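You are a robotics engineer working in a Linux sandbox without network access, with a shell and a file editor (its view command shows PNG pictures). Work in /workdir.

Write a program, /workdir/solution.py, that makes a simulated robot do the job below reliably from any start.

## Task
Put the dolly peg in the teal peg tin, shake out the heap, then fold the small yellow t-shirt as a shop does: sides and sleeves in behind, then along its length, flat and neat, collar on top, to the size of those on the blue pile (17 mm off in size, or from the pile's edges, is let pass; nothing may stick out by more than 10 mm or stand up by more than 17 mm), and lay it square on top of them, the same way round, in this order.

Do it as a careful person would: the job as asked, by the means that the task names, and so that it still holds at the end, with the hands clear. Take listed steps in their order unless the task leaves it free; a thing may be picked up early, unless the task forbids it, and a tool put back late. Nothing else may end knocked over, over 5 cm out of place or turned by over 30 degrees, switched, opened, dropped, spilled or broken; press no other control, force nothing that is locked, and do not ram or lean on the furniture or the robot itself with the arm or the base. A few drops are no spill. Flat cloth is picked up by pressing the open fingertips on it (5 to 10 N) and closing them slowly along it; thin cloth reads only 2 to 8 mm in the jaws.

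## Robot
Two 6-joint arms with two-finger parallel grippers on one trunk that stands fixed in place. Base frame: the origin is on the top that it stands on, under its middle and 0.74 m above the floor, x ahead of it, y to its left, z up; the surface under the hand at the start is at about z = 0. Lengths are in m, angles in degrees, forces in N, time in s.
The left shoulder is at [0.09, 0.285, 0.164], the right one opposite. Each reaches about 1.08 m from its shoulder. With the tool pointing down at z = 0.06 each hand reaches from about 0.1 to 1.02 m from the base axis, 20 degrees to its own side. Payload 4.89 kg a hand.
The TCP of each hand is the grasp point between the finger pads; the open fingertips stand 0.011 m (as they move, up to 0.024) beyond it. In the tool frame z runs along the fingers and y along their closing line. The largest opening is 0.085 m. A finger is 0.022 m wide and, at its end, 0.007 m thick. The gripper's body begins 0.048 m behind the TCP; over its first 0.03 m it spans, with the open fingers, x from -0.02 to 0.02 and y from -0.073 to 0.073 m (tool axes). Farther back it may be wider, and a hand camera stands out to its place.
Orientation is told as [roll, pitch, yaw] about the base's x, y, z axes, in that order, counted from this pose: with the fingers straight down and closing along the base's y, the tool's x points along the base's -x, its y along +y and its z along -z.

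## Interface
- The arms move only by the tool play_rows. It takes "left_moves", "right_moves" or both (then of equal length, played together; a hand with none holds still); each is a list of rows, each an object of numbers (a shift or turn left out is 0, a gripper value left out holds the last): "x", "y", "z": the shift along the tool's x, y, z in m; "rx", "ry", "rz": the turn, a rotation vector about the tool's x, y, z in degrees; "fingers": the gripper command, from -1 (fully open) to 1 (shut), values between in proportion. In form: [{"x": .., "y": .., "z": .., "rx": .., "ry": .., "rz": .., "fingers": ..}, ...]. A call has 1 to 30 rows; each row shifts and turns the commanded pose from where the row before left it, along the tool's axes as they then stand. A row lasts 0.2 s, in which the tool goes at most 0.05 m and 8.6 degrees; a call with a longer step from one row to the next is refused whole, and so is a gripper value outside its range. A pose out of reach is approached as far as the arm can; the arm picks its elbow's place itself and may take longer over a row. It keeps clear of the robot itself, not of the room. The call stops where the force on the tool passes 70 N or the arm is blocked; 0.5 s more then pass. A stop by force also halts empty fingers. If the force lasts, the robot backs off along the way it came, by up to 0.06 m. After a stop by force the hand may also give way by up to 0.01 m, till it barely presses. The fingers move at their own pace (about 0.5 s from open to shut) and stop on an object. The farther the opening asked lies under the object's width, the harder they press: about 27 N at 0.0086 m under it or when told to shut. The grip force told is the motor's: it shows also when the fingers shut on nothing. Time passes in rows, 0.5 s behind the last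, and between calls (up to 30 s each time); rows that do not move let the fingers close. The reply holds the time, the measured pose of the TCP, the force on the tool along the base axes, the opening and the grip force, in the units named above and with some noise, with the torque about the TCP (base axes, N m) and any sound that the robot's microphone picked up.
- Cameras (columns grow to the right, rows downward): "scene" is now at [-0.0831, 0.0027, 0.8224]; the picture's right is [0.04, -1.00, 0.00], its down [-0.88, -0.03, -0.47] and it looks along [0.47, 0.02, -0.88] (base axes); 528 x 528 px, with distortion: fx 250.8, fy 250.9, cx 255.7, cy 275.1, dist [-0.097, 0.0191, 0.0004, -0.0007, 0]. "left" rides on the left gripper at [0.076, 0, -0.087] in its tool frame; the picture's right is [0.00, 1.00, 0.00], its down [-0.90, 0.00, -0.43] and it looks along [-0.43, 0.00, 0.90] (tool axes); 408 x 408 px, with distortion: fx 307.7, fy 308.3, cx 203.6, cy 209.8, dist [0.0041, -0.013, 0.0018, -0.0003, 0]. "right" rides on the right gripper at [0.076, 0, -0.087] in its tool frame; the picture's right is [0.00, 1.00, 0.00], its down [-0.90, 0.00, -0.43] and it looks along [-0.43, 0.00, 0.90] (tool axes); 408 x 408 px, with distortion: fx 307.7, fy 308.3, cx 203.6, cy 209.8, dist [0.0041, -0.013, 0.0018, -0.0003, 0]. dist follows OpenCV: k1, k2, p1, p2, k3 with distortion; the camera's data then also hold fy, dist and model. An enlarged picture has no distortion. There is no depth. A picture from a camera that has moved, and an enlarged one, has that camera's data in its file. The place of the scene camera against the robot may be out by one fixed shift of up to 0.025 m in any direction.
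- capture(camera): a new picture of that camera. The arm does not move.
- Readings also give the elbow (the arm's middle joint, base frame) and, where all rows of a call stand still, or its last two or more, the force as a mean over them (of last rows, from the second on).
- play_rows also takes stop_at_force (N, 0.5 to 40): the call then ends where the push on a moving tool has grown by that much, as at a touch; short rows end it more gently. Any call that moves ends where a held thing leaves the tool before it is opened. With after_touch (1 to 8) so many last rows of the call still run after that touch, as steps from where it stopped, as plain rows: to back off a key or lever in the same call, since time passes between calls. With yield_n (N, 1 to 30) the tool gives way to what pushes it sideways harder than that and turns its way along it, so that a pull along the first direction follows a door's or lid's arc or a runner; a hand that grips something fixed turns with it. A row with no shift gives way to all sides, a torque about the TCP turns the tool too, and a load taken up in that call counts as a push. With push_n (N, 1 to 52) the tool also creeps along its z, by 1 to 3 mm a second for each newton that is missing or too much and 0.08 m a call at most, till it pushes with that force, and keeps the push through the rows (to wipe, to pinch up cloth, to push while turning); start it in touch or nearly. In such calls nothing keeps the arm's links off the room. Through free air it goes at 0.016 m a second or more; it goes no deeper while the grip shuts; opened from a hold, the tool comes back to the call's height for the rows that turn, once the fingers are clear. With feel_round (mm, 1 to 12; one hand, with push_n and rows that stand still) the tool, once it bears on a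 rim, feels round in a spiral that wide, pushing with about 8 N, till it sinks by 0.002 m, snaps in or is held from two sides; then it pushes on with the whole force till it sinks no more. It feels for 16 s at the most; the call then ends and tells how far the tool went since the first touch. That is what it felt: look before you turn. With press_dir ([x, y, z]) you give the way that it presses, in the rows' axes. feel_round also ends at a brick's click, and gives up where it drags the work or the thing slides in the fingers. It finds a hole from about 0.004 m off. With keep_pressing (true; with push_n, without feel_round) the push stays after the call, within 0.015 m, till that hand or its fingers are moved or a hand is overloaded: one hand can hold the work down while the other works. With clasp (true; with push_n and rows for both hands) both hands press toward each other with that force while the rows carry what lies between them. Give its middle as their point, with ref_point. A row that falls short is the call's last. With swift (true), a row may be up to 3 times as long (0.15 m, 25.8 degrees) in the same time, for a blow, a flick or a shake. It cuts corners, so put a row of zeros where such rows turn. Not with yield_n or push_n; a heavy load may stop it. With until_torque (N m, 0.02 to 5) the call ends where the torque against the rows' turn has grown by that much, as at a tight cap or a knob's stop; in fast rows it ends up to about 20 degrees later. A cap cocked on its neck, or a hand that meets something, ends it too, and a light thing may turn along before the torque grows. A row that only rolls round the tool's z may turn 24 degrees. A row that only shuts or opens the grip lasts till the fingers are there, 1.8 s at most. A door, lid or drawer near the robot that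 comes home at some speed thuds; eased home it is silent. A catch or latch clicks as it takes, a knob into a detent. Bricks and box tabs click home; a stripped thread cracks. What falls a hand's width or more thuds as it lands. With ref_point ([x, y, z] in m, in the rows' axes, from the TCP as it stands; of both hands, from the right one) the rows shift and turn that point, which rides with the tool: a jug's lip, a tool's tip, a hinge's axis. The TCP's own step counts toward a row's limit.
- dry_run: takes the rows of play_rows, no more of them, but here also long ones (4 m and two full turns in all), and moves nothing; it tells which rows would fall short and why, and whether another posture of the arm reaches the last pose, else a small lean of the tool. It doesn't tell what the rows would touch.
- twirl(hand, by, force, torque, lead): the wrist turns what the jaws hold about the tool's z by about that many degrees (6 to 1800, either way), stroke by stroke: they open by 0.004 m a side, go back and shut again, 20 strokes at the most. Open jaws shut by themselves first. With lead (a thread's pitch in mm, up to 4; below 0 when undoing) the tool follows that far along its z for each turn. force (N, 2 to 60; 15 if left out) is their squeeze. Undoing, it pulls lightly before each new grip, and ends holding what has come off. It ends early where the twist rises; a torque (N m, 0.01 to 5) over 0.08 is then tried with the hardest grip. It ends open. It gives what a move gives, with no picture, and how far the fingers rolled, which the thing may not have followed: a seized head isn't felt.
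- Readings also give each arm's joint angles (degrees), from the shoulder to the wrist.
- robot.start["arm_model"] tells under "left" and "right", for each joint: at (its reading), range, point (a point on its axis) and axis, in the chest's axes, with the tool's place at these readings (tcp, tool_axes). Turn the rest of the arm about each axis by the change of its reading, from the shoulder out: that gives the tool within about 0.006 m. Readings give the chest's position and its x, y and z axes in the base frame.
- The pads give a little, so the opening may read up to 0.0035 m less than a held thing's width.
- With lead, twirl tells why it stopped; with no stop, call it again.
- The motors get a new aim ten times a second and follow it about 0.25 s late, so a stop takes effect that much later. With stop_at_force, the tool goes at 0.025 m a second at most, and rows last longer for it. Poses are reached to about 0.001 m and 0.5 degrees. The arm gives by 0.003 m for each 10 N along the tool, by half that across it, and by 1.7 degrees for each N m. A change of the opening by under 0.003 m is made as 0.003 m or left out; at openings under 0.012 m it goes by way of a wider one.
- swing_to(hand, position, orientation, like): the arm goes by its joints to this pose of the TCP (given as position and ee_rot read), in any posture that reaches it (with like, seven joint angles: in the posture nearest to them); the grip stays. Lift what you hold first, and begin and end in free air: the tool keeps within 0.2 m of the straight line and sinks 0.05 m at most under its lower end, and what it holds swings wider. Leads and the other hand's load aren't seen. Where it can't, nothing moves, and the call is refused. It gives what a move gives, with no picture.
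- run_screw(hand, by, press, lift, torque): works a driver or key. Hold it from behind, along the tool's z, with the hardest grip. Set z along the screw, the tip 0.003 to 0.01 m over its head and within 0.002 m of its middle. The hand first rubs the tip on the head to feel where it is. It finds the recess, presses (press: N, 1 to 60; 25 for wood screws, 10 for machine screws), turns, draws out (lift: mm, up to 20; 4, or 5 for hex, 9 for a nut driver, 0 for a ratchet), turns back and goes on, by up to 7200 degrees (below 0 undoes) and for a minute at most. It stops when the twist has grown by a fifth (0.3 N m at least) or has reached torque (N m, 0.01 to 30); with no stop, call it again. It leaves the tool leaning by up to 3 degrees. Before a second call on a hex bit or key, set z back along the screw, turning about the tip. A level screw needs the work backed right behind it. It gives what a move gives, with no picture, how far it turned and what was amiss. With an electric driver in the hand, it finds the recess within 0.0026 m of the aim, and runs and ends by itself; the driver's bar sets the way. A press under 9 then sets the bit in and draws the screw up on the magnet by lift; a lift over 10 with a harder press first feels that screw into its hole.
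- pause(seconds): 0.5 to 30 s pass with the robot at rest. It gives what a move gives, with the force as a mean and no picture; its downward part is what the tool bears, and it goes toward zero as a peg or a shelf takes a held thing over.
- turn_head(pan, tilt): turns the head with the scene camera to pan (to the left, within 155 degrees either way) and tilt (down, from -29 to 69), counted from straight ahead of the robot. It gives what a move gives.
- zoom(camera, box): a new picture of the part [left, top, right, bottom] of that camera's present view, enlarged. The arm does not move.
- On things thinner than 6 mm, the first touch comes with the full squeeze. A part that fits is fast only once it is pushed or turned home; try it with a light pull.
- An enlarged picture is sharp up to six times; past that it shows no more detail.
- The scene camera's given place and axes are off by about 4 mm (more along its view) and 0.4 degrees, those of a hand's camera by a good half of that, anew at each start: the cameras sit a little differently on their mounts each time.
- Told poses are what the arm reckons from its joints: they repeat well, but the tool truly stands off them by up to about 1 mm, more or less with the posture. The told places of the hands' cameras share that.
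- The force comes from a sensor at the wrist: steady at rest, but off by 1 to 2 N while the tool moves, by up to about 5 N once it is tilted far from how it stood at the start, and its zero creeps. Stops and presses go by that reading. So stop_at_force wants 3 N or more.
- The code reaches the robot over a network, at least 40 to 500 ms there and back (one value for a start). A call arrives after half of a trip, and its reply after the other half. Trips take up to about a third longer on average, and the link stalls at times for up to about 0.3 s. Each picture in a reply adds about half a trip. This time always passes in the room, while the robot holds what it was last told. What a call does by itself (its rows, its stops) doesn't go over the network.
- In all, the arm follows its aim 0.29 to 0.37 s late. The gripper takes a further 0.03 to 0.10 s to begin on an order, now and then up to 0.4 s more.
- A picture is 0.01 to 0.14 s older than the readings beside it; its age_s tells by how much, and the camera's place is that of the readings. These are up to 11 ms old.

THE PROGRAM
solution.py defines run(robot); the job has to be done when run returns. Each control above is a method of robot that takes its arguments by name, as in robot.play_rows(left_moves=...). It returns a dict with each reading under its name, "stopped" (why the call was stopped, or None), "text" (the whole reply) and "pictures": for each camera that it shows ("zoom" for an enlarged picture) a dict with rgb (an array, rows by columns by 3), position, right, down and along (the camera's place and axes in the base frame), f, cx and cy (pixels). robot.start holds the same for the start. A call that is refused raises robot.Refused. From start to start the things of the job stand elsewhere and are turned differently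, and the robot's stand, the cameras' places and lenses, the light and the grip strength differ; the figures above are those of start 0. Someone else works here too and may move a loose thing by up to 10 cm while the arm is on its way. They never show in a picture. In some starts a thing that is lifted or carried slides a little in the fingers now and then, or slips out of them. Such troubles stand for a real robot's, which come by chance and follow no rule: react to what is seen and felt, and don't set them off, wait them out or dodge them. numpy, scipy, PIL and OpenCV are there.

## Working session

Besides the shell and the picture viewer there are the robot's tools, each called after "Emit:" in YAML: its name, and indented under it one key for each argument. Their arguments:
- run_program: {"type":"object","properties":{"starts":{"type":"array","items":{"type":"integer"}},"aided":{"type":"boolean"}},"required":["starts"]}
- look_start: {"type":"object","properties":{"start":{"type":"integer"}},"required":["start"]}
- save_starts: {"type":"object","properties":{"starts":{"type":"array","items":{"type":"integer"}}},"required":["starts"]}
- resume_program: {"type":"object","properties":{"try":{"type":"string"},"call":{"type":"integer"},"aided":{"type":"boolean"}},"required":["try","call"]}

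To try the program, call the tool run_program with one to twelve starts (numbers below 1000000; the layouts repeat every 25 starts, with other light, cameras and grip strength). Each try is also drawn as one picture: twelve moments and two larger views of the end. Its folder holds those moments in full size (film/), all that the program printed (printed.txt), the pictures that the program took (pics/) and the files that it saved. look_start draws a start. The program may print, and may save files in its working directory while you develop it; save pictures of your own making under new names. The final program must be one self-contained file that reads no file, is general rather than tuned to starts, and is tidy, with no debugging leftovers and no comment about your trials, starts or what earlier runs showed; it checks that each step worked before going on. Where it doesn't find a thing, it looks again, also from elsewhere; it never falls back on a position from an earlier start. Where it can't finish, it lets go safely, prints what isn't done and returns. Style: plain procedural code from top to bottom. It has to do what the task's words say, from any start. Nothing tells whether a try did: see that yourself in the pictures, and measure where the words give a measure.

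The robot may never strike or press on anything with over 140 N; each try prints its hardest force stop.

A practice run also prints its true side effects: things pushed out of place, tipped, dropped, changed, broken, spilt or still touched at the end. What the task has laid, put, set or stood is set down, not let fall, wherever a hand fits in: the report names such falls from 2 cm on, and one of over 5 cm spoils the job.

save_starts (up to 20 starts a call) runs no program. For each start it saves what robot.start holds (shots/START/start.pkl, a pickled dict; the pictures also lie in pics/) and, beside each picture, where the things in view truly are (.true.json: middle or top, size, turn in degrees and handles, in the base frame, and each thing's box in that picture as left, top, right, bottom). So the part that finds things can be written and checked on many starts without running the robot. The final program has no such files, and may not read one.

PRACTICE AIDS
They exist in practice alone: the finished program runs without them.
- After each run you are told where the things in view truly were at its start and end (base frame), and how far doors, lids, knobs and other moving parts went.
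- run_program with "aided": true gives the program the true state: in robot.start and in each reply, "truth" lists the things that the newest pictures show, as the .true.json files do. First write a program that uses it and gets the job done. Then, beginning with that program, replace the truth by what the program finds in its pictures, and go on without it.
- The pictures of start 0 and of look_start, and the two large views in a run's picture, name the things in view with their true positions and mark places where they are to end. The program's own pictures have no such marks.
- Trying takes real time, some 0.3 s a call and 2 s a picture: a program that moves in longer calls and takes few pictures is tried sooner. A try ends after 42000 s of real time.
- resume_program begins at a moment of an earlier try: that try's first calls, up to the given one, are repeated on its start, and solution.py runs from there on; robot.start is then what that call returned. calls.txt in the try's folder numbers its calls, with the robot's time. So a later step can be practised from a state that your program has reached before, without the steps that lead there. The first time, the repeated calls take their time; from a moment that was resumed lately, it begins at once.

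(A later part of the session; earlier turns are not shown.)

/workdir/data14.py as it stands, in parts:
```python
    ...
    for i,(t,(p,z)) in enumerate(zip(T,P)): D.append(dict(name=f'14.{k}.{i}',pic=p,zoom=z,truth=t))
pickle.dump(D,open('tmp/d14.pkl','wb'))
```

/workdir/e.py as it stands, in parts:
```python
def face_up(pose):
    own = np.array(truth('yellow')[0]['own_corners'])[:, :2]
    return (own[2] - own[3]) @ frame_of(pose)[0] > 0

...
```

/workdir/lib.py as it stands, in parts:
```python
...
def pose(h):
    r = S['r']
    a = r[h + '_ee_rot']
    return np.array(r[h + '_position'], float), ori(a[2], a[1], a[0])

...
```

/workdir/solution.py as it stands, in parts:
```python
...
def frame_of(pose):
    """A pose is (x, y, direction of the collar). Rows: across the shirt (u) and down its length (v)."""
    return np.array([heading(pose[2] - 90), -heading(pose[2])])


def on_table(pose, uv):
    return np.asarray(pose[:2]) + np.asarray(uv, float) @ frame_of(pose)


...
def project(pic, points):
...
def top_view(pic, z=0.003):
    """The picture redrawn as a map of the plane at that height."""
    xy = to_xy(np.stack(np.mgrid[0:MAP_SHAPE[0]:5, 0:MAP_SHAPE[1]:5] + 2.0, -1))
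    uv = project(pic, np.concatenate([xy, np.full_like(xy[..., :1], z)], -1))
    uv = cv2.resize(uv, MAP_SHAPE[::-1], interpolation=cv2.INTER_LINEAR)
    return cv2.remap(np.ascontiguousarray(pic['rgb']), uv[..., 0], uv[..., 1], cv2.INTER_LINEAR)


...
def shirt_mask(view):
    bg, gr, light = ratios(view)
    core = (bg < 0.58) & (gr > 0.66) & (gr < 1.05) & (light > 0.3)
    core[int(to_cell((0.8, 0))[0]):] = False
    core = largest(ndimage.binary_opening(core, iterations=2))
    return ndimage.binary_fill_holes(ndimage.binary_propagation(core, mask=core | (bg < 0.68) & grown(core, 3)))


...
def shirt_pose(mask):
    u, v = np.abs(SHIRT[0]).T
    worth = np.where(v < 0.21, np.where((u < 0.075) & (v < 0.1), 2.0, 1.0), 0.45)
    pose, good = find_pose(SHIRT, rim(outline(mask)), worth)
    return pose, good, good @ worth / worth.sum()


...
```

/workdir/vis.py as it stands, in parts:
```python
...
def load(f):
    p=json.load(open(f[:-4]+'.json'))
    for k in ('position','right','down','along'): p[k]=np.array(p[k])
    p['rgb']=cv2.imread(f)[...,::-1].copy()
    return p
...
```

View /workdir/tmp/a.png

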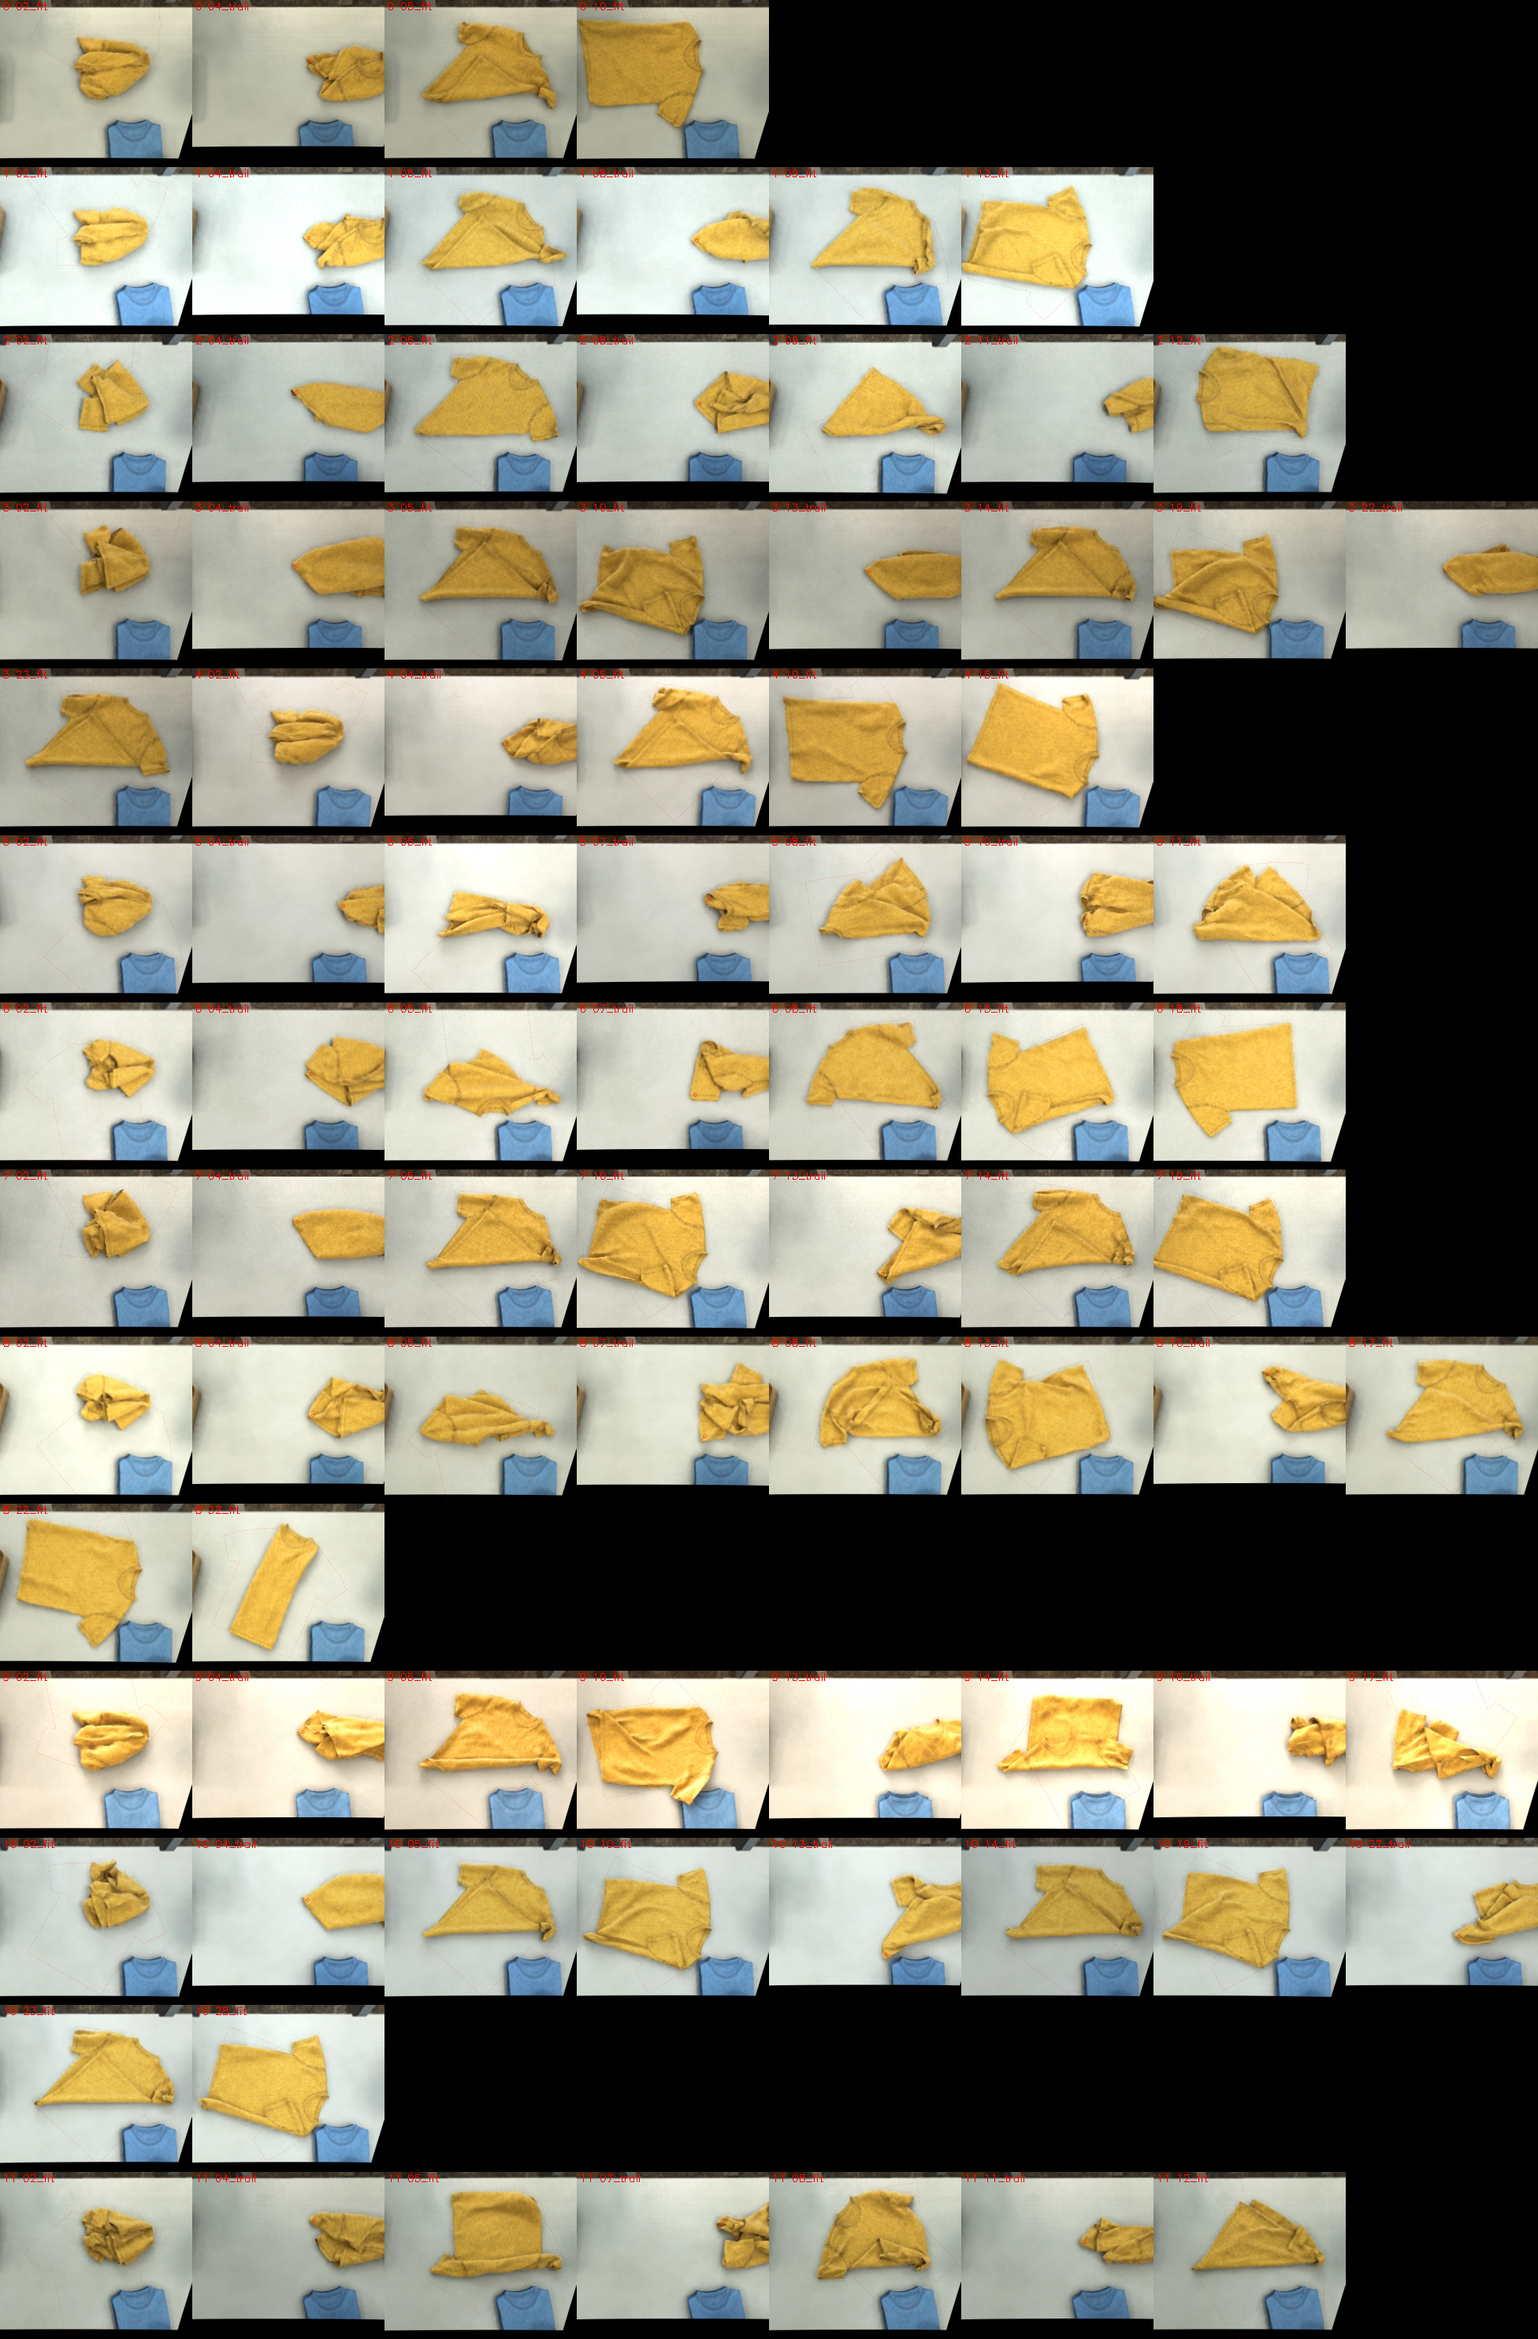

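```bash
cd /workdir && for k in 0 6 7; do echo "== $k"; sed -n '/^== sides/,$p' runs/018_start$k/log.txt | grep -E "^  t=|^==" | cut -c1-210 | sed -n '2,4p;14,17p'; done; grep -B3 -A1 TROUBLE runs/018_start1/log.txt | cut -c1-520; cat ghost.py mock.py tmp/t.py
```

```text
== 0
  t=98.1 l [0.4251, 0.2358, 0.0293] [0, 0, -84] w=0.0300 F=[-0.1, 0.1, 0.6] r [0.4619, -0.1281, 0.0276] [0, 0, 96] w=0.0304 F=[-0.1, 0.1, 0.7] 
  t=103.4 l [0.425, 0.2353, 0.028] [0, 0, -84] w=0.0031 F=[-0.3, 0.1, 5.3] r [0.4615, -0.1281, 0.0264] [0, 0, 96] w=0.0035 F=[1.3, -0.4, 5.2] 
  t=106.9 l [0.3027, 0.0775, 0.3801] [0, 0, -25] w=0.0027 F=[0.3, -0.2, -0.8] r [0.636, -0.0768, 0.3799] [1, 0, 155] w=0.0035 F=[0.0, -0.3, -0.1] 
  t=134.4 l [0.337, -0.1128, 0.3064] [-1, -28, -87] w=0.0039 F=[0.2, -1.0, 0.0] r [0.3432, -0.237, 0.3083] [1, 20, 93] w=0.0027 F=[-0.1, 0.5, -0.3] 
  t=137.8 l [0.1125, -0.1239, 0.0818] [-1, -28, -87] w=0.0039 F=[0.1, -1.5, 1.0] r [0.1193, -0.2493, 0.0825] [2, 20, 93] w=0.0027 F=[0.1, 0.6, 1.1] 
  t=139.9 l [0.0781, -0.1249, 0.1312] [0, -28, -87] w=0.0300 F=[-0.7, -0.9, -0.6] r [0.0845, -0.2507, 0.1309] [0, 20, 93] w=0.0296 F=[-0.3, -0.3, -0.8] 
  t=142.3 l [0.2273, -0.0954, 0.221] [0, -28, -87] w=0.0300 F=[-1.0, -0.9, -1.0] r [0.2339, -0.2207, 0.2216] [0, 20, 93] w=0.0296 F=[-0.6, -0.3, -0.2] 
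== 6
  t=165.3 l [0.4155, 0.1665, 0.0283] [0, 0, -87] w=0.0300 F=[0.2, -0.1, 0.5] r [0.4341, -0.1978, 0.029] [0, 0, 93] w=0.0303 F=[1.0, -0.5, 0.6] 
  t=168.5 l [0.4167, 0.1675, 0.0265] [0, 0, -87] w=0.0037 F=[0.1, 1.0, 8.9] r [0.4371, -0.1974, 0.0264] [0, 0, 93] w=0.0022 F=[-0.2, -0.6, 8.2] 
  t=172.4 l [0.6362, 0.0775, 0.3789] [0, 0, -155] w=0.0033 F=[-0.2, 0.2, -0.2] r [0.3049, -0.0779, 0.3806] [0, 0, 25] w=0.0019 F=[1.2, -0.6, 0.6] 
  t=200.1 l [0.3487, -0.1272, 0.3078] [0, -28, -89] w=0.0037 F=[0.4, -0.3, -1.6] r [0.3514, -0.2583, 0.3084] [1, 20, 91] w=0.0041 F=[1.5, 1.4, 0.2] 
  t=203.4 l [0.1246, -0.1303, 0.0813] [0, -28, -89] w=0.0037 F=[1.3, 0.3, -0.6] r [0.1259, -0.2611, 0.083] [1, 20, 91] w=0.0041 F=[1.9, 0.6, 1.3] 
  t=205.4 l [0.0895, -0.1327, 0.1325] [0, -28, -89] w=0.0296 F=[0.7, 0.2, -1.1] r [0.0921, -0.2639, 0.1312] [0, 20, 91] w=0.0300 F=[2.1, 0.7, 0.2] 
  t=207.7 l [0.2398, -0.1036, 0.2195] [0, -28, -89] w=0.0296 F=[0.0, 0.5, -1.0] r [0.2426, -0.2336, 0.2207] [0, 20, 91] w=0.0300 F=[1.3, 0.8, 1.0] 
== 7
  t=187.9 l [0.6279, 0.1864, 0.0309] [0, 0, -113] w=0.0304 F=[0.4, -0.1, 0.3] r [0.4808, -0.1521, 0.0258] [0, 0, 66] w=0.0304 F=[-0.5, 0.2, 2.1] 
  t=191.4 l [0.6271, 0.1844, 0.0261] [1, 0, -113] w=0.0027 F=[0.6, 0.2, 8.9] r [0.4814, -0.1507, 0.026] [0, 0, 66] w=0.0027 F=[-0.2, 0.5, 9.8] 
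  t=196.0 l [0.3023, 0.0764, 0.3779] [0, 0, -25] w=0.0023 F=[0.5, 0.4, -0.3] r [0.6346, -0.0737, 0.3786] [1, 0, 155] w=0.0027 F=[-0.3, 0.3, -0.7] 
  t=230.3 l [0.3463, -0.1266, 0.3072] [-2, -36, -85] w=0.0062 F=[-1.1, -0.8, -1.8] r [0.3552, -0.2535, 0.3093] [2, 28, 94] w=0.0066 F=[-0.1, -0.4, -0.3] 
  t=234.2 l [0.1234, -0.1405, 0.0797] [-2, -36, -85] w=0.0062 F=[-0.7, -0.6, -1.3] r [0.1307, -0.2713, 0.082] [3, 28, 94] w=0.0066 F=[0.7, 0.2, 1.1] 
  t=236.7 l [0.0873, -0.1435, 0.1307] [0, -36, -86] w=0.0304 F=[-1.2, 0.0, -2.1] r [0.0959, -0.2726, 0.1306] [0, 28, 94] w=0.0296 F=[-0.2, -0.6, -0.9] 
  t=238.4 l [0.2369, -0.1128, 0.2195] [0, -36, -86] w=0.0304 F=[-1.3, 0.0, -1.9] r [0.2465, -0.2424, 0.2198] [0, 28, 94] w=0.0296 F=[-1.1, -0.7, -0.6] 
  t=122.1 l [0.504, 0.1913, 0.4237] [0, 0, -100] w=0.0044 F=[-0.3, -2.4, -0.4] r [0.4358, -0.1911, 0.4226] [0, 0, 80] w=0.0032 F=[1.0, 3.3, 0.2] stopped in row 6 (left hand): the force on the tool changed by as much as was asked; the commanded pose now lies on the row's line, as far along as the tool got
  t=124.7 l [0.5023, 0.188, 0.4222] [0, 0, -100] w=0.0044 F=[-0.1, -1.4, -0.8] r [0.4363, -0.1871, 0.4229] [0, 0, 80] w=0.0032 F=[0.3, 1.7, -0.1] 
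  t=129.9 l [0.3903, 0.2734, 0.0475] [25, 0, -100] w=0.0044 F=[0.0, -3.2, -1.0] r [0.3241, -0.1034, 0.034] [-25, 0, 80] w=0.0032 F=[0.5, 0.7, 1.1]  left hand out of reach, approached as far as the arm can: row 19 (row 19: the arm would meet the robot's body; short by 0.014 m and 0.0 degrees)
TROUBLE a pose was out of reach
  t=131.7 l [0.3906, 0.2734, 0.0475] [25, 0, -100] w=0.0600 F=[0.3, -1.4, -0.8] r [0.3244, -0.1042, 0.0339] [-25, 0, 80] w=0.0604 F=[-0.3, -0.9, 1.1] 


def run(robot):
    """Dry runs only."""
    global pinch, in_reach
    heard(robot.start)
    VAR.update(ug=0.125, shake=1, push=6, w=0.03, lean=25, stretch=0.004, wx=0.04)
    pic, view, mask = survey(robot)
    room = free_room(view, mask)
    keep('room', np.dstack([np.clip(room * 4000, 0, 255).astype(np.uint8)] * 3) // 2 + view // 2)
    class Done(Exception): pass
    tries = [0]
    reach = in_reach
    def counted(robot, ways):
        tries[0] += 1
        ok = reach(robot, ways)
        if ok:
            raise Done(np.round([ways[h][-1] for h in HANDS], 2).tolist())
        return ok
    in_reach = counted
    def attempt(name, f):
        tries[0] = 0
        try:
            f()
        except Done as e:
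            say('RES', name, 'ok after', tries[0], e)
        except (Trouble, robot.Refused) as e:
            say('RES', name, 'FAIL', tries[0], e)
    def drawn(pose):
        m = np.zeros(MAP_SHAPE, np.uint8)
        cv2.fillPoly(m, [to_cell(on_table(pose, mirrored(HALF_SHIRT)))[:, ::-1].astype(np.int32)], 1)
        return m > 0
    for pose, side in (((0.64, -0.2, -40), -1), ((0.64, 0.055, 35), 1)):
        for flip in (False, True):
            attempt('open %s %s' % (pose, flip), lambda: lay_open(robot, np.array(pose), drawn(np.array(pose)), side, flip, room))
    for turn in (0, 180):
        for held in (1, -1):
            pose = places(room, SHIRT[0][held * SHIRT[0][:, 0] < 0.18], np.array([90, 100, 80, 110, 70, 120, 60, 130, 50]) - turn)[0]
            for lean in (0, 40):
                VAR['lean'] = lean
                attempt('sides %s %s lean %s' % (pose.round(2), -held, lean), lambda: fold_sides(robot, pose, -held, room, 0.172))
    for sign in (1, -1):
        for pose in places(room, STRIP[0], np.array([25, 35, 15, 45, 5, 55, 65]) * sign)[:3]:
            for pile in ((0.33, -0.18, 0), (0.335, -0.245, -3), (0.33, -0.2, 10)):
                attempt('pile %s %s' % (pose.round(2), pile), lambda: fold_onto_pile(robot, pose, (-0.0945, 0.0945), np.array(pile)))
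"""Kinematics-only stand-in: checks reach and row limits, draws scripted top views."""
import numpy as np, cv2, pickle, sys
from scipy.spatial.transform import Rotation as Rot
R0=np.diag([-1.,1,-1])
def arm(hand,p,R):
    s=1 if hand=='left' else -1
    W=p-0.242*R[:,2]-np.array([0.06,0.42*s,0.164])
    rho=np.hypot(W[0],W[1])
    if rho<0.135: return None
    a=np.arctan2(W[1],W[0])+s*np.arcsin(0.127/rho)
    u=np.array([np.cos(a),np.sin(a),0]); n=np.array([-u[1],u[0],0])
    ax=np.cross(R[:,2],n); ax/=np.linalg.norm(ax)
    P=W-0.1*ax
    return np.hypot(P@u,P[2]), np.degrees(a)
class Mock:
    class Refused(Exception): pass
    def __init__(s,k,maps):
        s.start=pickle.load(open(f'shots/{k}/start.pkl','rb'))
        import json
        s.truth=json.load(open(f'shots/{k}/pics/000_scene.true.json'))['things']; s.start['truth']=s.truth
        s.p={h:np.array(s.start[h+'_position']) for h in ('left','right')}
        s.R={h:R0.copy() for h in s.p}; s.w={h:0.085 for h in s.p}; s.t=0; s.maps=maps; s.i=0; s.bad=0
    def reply(s,**kw):
        r=dict(stopped=None,text='',time_s=s.t,pictures={},truth=s.truth)
        for h in s.p:
            r[h+'_position']=[round(float(v),4) for v in s.p[h]]; r[h+'_ee_rot']=list(map(float,Rot.from_matrix(s.R[h]@R0).as_euler('xyz',degrees=True)))
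            r[h+'_grip_width']=max(s.w[h],0.003); r[h+'_ft_force']=[0,0,0]; r[h+'_finger_force']=25.
        r.update(kw); return r
    def play_rows(s,left_moves=None,right_moves=None,**kw):
        rows={h:v for h,v in (('left',left_moves),('right',right_moves)) if v}
        n={len(v) for v in rows.values()}; assert len(n)==1 and max(n)<=30,n
        k=3 if kw.get('swift') else 1; opened=False; worst={}
        for i in range(max(n)):
            for h,v in rows.items():
                r=v[i]; assert all(type(x) in (float,int) for x in r.values()),r
                d=np.array([r.get(c,0) for c in 'xyz']); w=np.array([r.get('r'+c,0) for c in 'xyz'])
                assert np.linalg.norm(d)<=0.05*k+1e-9 and np.linalg.norm(w)<=(24 if abs(w[0])+abs(w[1])<1e-9 else 8.6*k)+1e-9,r
                s.p[h]=s.p[h]+s.R[h]@d; s.R[h]=s.R[h]@Rot.from_rotvec(w,degrees=True).as_matrix()
                if 'fingers' in r:
                    new=(1-r['fingers'])/2*0.085; opened|=s.w[h]<0.002 and new>0.01; s.w[h]=new
                a=arm(h,s.p[h],s.R[h])
                if a is None or a[0]>0.81 or a[0]<0.13: worst[h]=('REACH',h,s.p[h].round(3),a)
                elif abs((np.degrees(np.arctan2(-s.R[h][1,0],-s.R[h][0,0]))-a[1]+180)%360-180)>165 and s.R[h][2,2]<-0.6: worst[h+'j']=('J6',h,s.p[h].round(3),a)
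            Wl,Wr=(s.p[h]-0.242*s.R[h][:,2] for h in ('left','right'))
            if (Wl-Wr)[1]<0.1 and np.linalg.norm((Wl-Wr)[:2])<0.22 or (Wl-Wr)[1]<-0.1: worst['x']=('ARMS',s.p['left'].round(2),s.p['right'].round(2))
        for v in worst.values(): print('!!',round(s.t,1),*v); s.bad+=1
        s.t+=0.2*max(n)+0.8; s.i+=opened
        return s.reply()
    def dry_run(s,**kw): return dict(text='every row is in reach',stopped=None,pictures={})
    def pause(s,seconds): s.t+=seconds; return s.reply()
    def turn_head(s,**kw): return s.reply()
    def cam(s,c):
        if c=='scene': return dict(s.start['pictures']['scene'])
        R=s.R[c]
        return dict(position=s.p[c]+R@[0.076,0,-0.087],right=R@[0,1,0],down=R@[-0.9025,0,-0.4307],along=R@[-0.4307,0,0.9025],f=307.7,cx=203.6,cy=209.8)
    def draw(s,p,n=408):
        v,u=np.mgrid[0:n,0:n]; d=p['along']+((u-p['cx'])/p['f'])[...,None]*p['right']+((v-p['cy'])/p['f'])[...,None]*p['down']
        X=p['position']+d*(-p['position'][2]/np.minimum(d[...,2],-1e-3))[...,None]
        m=s.maps[min(s.i,len(s.maps)-1)]
        p['rgb']=cv2.remap(m,((X[...,1]+0.75)/0.0015).astype('f4'),((X[...,0]+0.12)/0.0015).astype('f4'),1); return p
    def capture(s,camera):
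        p=s.cam(camera); return s.reply(pictures={camera:p if camera=='scene' and s.i==0 else s.draw(p,528 if camera=='scene' else 408)})
    def zoom(s,camera,box):
        p=s.cam(camera); n=528 if camera=='scene' else 408; k=n/(box[2]-box[0]); p.pop('dist',None); p.pop('fy',None)
        p.update(f=p['f']*k,cx=(p['cx']-box[0])*k,cy=(p['cy']-box[1])*k); return s.reply(pictures={'zoom':s.draw(p,n)})
def poly_map(poly):
    m=np.full((680,950,3),200,np.uint8)
    cv2.fillPoly(m,[((np.array(poly)-[-0.12,-0.75])/0.0015)[:,::-1].astype(np.int32)],(210,160,60)); return m
def saved(f): return np.ascontiguousarray(cv2.imread(f)[::-1,::-1,::-1])
import sys,os; sys.path.insert(0,'/workdir'); os.chdir('/workdir')
from mock import *
import solution as S
os.chdir('tmp')
def scene(poly):
    m=poly_map(poly); m[566:]=40
    cv2.fillPoly(m,[((np.array([(0.11,-0.3),(0.34,-0.3),(0.34,-0.1),(0.11,-0.1)])-[-0.12,-0.75])/0.0015)[:,::-1].astype(np.int32)],(90,130,190))
    cv2.fillPoly(m,[((np.array([(0.35,0.28),(0.6,0.28),(0.6,0.5),(0.35,0.5)])-[-0.12,-0.75])/0.0015)[:,::-1].astype(np.int32)],(150,125,90))
    return m
T=S.mirrored(S.HALF_SHIRT); P=np.array([0.39,0.2,114])
def clip(P,lo,hi,vmax=1): return S.on_table(P,np.c_[np.clip(T[:,0],lo,hi),np.minimum(T[:,1],vmax)])
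seq=[scene([(0.5,-0.27),(0.45,0.0),(0.6,0.02)]),scene([(0.5,-0.5),(0.45,-0.03),(0.6,-0.1)]),saved('../runs/010_start2/v03_c.png'),scene(clip(P,-1,.153)),None]
sv=S.survey; fs=S.fold_sides
def fold_sides(*a):
    t=fs(*a); seq[-1]=scene(clip(t,-.095,.095)); return t
S.fold_sides=fold_sides
def survey(robot,*a):
    robot.n+=1; robot.maps=[seq[min(robot.n,len(seq)-1)]]; return sv(robot,*a)
S.survey=survey
S.face_up=lambda pose: M.n==3
os.chdir('..')
for k in map(int,sys.argv[1:]):
    S.NOW['aim']={}
    M=Mock(k,seq[:1]); M.n=-1; os.chdir('tmp'); S.run(M); os.chdir('..'); print(k,M.t,M.bad)
```

```bash
cd /workdir && cp p4_cloth.py old/p4_018.py && cp e.py old/e_018.py
cat > tmp/necks.py <<'E'
import sys,os,glob,pickle; sys.path.insert(0,'/workdir'); os.chdir('/workdir')
import numpy as np, cv2
import solution as S
out=[]
for f in sorted(glob.glob('runs/018_*/d*_fit.pkl')):
    d=pickle.load(open(f,'rb'))
    if d['zoom'] is None: continue
    view=S.top_view(d['pic']); mask=S.shirt_mask(view); pose,good,score=S.shirt_pose(mask)
    t=[t for t in d['truth'] if 'yellow' in t['name']][0]; own=np.array(t['own_corners'])[:,:2]
    up=(own[2]-own[3])@S.frame_of(pose)[0]>0
    out.append(dict(f=f,pose=pose,zoom=d['zoom'],up=bool(up),score=score,truth=t,pic=d['pic']))
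pickle.dump(out,open('tmp/n18.pkl','wb'))
ims=[]
for o in out:
    uv=np.stack(np.meshgrid(np.arange(-0.09,0.09,0.00075),np.arange(-0.02,0.1,0.00075)),-1)
    xy=S.on_table(o['pose'],uv); px=S.project(o['zoom'],np.concatenate([xy,np.full_like(xy[...,:1],0.004)],-1))
    im=cv2.remap(np.ascontiguousarray(o['zoom']['rgb'][...,::-1]),px[...,0],px[...,1],1)
    cv2.putText(im,o['f'].split('start')[1][:6]+(' UP' if o['up'] else ' down'),(2,12),0,0.45,(0,0,255),1); ims.append(im)
while len(ims)%8: ims.append(ims[0]*0)
cv2.imwrite('tmp/a.png',np.vstack([np.hstack(ims[i:i+8]) for i in range(0,len(ims),8)]))
print(len(out), out[0]['truth'])
d=pickle.load(open('tmp/d14.pkl','rb')); print(type(d),len(d), d[0].keys() if isinstance(d,list) and isinstance(d[0],dict) else type(d[0]))
E
python3 tmp/necks.py; cat data14.py
```

```text
34 {'name': 'small yellow t-shirt', 'centre': [0.494, -0.106, 0.009], 'corners': [[0.362, -0.308, 0.01], [0.636, -0.208, 0.002], [0.67, 0.013, 0.008], [0.405, 0.152, 0.011]], 'top_z': 0.034, 'own_corners': [[0.403, 0.146, 0.02], [0.554, -0.054, 0.007], [0.379, -0.3, 0.001], [0.666, 0.001, 0.001]], 'lies_open': 0.58, 'neck': [0.584, -0.231, 0.003]}
<class 'list'> 73 dict_keys(['name', 'pic', 'zoom', 'truth'])
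import glob,re,ast,pickle,numpy as np
from vis import load
D=[]
for k in range(12):
    d=f'runs/014_start{k}'
    L=open(d+'/log.txt').read().split('\n')
    T=[ast.literal_eval(l.split('TRUTH ')[1]) for i,l in enumerate(L) if l.startswith('   TRUTH') and L[i+1].startswith(('FIT','target'))]
    files=sorted(glob.glob(d+'/pics/*.png'))[3:]
    P=[]
    for i,f in enumerate(files):
        if f.endswith('left.png'):
            p=load(f)
            if abs(p['position'][1])<0.02:
                z=load(files[i+1]) if i+1<len(files) and 'zoom' in files[i+1] else None
                if z is not None and np.linalg.norm(z['position']-p['position'])>0.01: z=None
                P.append((p,z))
    print(k,len(T),len(P))
    for i,(t,(p,z)) in enumerate(zip(T,P)): D.append(dict(name=f'14.{k}.{i}',pic=p,zoom=z,truth=t))
pickle.dump(D,open('tmp/d14.pkl','wb'))
```

View /workdir/tmp/a.png

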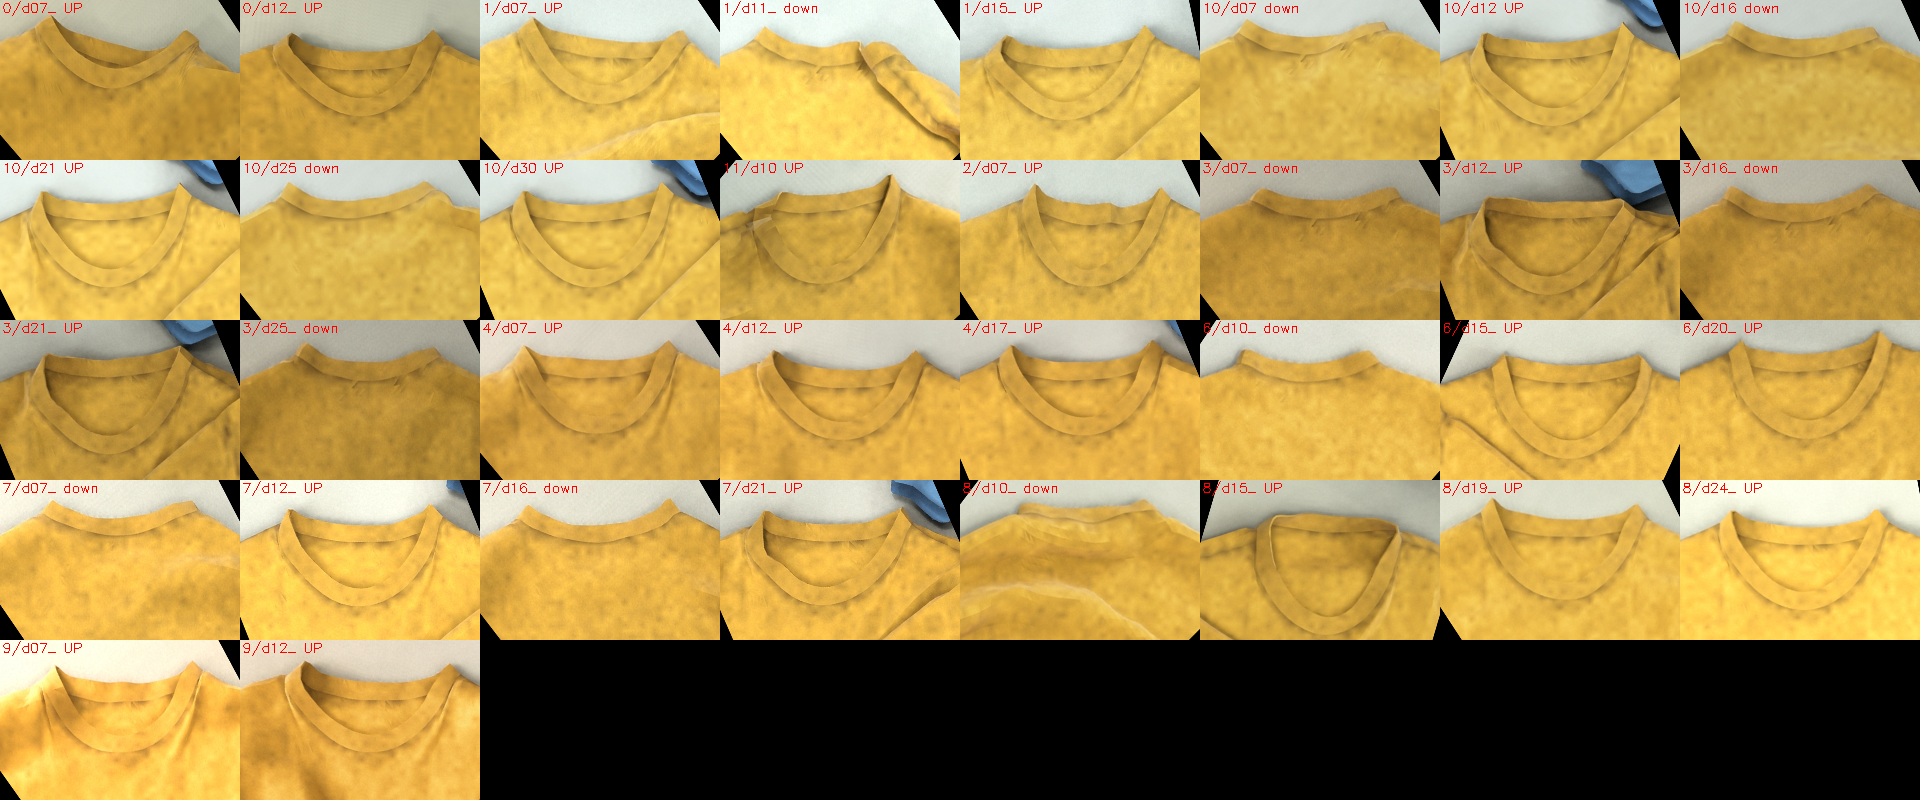

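```bash
cd /workdir && cat > tmp/face.py <<'E'
import sys,os,pickle,itertools,time; sys.path.insert(0,'/workdir'); os.chdir('/workdir')
import numpy as np, cv2
from scipy import ndimage
import solution as S
from solution import on_table, project
def collar_depth(pic, pose, sigma=1.3, clip=3):
    step = 0.001
    uv = np.stack(np.mgrid[-0.09:0.09:step, 0:0.11:step], -1)
    px = project(pic, np.dstack([on_table(pose, uv), np.full(uv.shape[:2], 0.004)]))
    shade = np.log(cv2.remap(np.ascontiguousarray(pic['rgb']), px[..., 0], px[..., 1], cv2.INTER_LINEAR)[..., :2].sum(2) + 10.0)
    uu, mixed, vv = (ndimage.gaussian_filter(shade - shade.mean(), sigma, order) for order in ((2, 0), (1, 1), (0, 2)))
    grain = np.median(np.abs(uu[40:140, 35:]) + np.abs(vv[40:140, 35:]))
    t = np.linspace(-0.85, 0.85, 60)
    shift, half, depth, skew = (a.reshape(-1, 1) for a in np.meshgrid(np.arange(-8, 9, 2), np.arange(48, 66, 3), np.arange(36, 80, 1.5), np.arange(-12, 13, 4)))
    drop = (1 - t ** 2) ** 0.7
    u, v = 90 + shift + half * t + skew * drop, 14 + depth * drop
    du, dv = np.gradient(u, axis=1), np.gradient(v, axis=1)
    i, j = np.round(u).astype(int), np.round(v).astype(int)
    dark = np.clip((uu[i, j] * dv ** 2 - 2 * mixed[i, j] * du * dv + vv[i, j] * du ** 2) / (du ** 2 + dv ** 2) / grain, -1, clip)
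    return float(dark.reshape(-1, 3, 20).mean(2).min(1).max()), float(dark.mean(1).max())
N=pickle.load(open('tmp/n18.pkl','rb'))
if not os.path.exists('tmp/n14.pkl'):
    out=[]
    for d in pickle.load(open('tmp/d14.pkl','rb')):
        if d['zoom'] is None: continue
        view=S.top_view(d['pic']); mask=S.shirt_mask(view); pose,good,score=S.shirt_pose(mask)
        if score<0.44 or np.linalg.norm(np.array(d['truth']['neck'][:2])-pose[:2])>0.05: continue
        own=np.array(d['truth']['own_corners'])[:,:2]
        out.append(dict(f=d['name'],pose=pose,zoom=d['zoom'],up=bool((own[2]-own[3])@S.frame_of(pose)[0]>0),score=score,truth=d['truth'],pic=d['pic']))
    pickle.dump(out,open('tmp/n14.pkl','wb'))
N+=pickle.load(open('tmp/n14.pkl','rb'))
for sigma,clip in ((1.0,3),(1.3,3),(1.7,3),(1.3,2),(1.3,5),(2.2,3)):
    t=time.time(); r=np.array([collar_depth(o['zoom'],o['pose'],sigma,clip) for o in N]); up=np.array([o['up'] for o in N])
    print(sigma,clip,up.sum(),(~up).sum(),'min3: up',np.sort(r[up,0])[:4].round(2),'down',np.sort(r[~up,0])[-4:].round(2),' mean: up',np.sort(r[up,1])[:4].round(2),'down',np.sort(r[~up,1])[-4:].round(2), round((time.time()-t)/len(N),3))
E
python3 tmp/face.py
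```

```text
1.0 3 29 21 min3: up [0.51 1.16 1.71 1.96] down [0.56 0.61 0.64 0.67]  mean: up [1.05 1.86 2.31 2.36] down [0.78 0.78 0.85 1.02] 0.024
1.3 3 29 21 min3: up [0.49 1.16 1.81 1.99] down [0.6  0.65 0.65 0.69]  mean: up [1.09 1.89 2.33 2.36] down [0.84 0.84 0.87 1.09] 0.023
1.7 3 29 21 min3: up [0.49 1.36 1.87 1.92] down [0.65 0.69 0.7  0.71]  mean: up [1.1  1.93 2.26 2.35] down [0.88 0.88 0.89 1.08] 0.024
1.3 2 29 21 min3: up [0.49 0.81 1.44 1.44] down [0.6  0.65 0.65 0.69]  mean: up [0.78 1.37 1.65 1.7 ] down [0.75 0.79 0.8  0.9 ] 0.025
1.3 5 29 21 min3: up [0.49 1.83 2.4  2.72] down [0.6  0.65 0.65 0.7 ]  mean: up [1.69 2.82 3.21 3.22] down [0.84 0.93 0.95 1.24] 0.026
2.2 3 29 21 min3: up [0.67 1.36 1.74 1.76] down [0.63 0.67 0.7  0.82]  mean: up [1.31 1.89 2.18 2.27] down [0.86 0.9  0.95 1.01] 0.027
```

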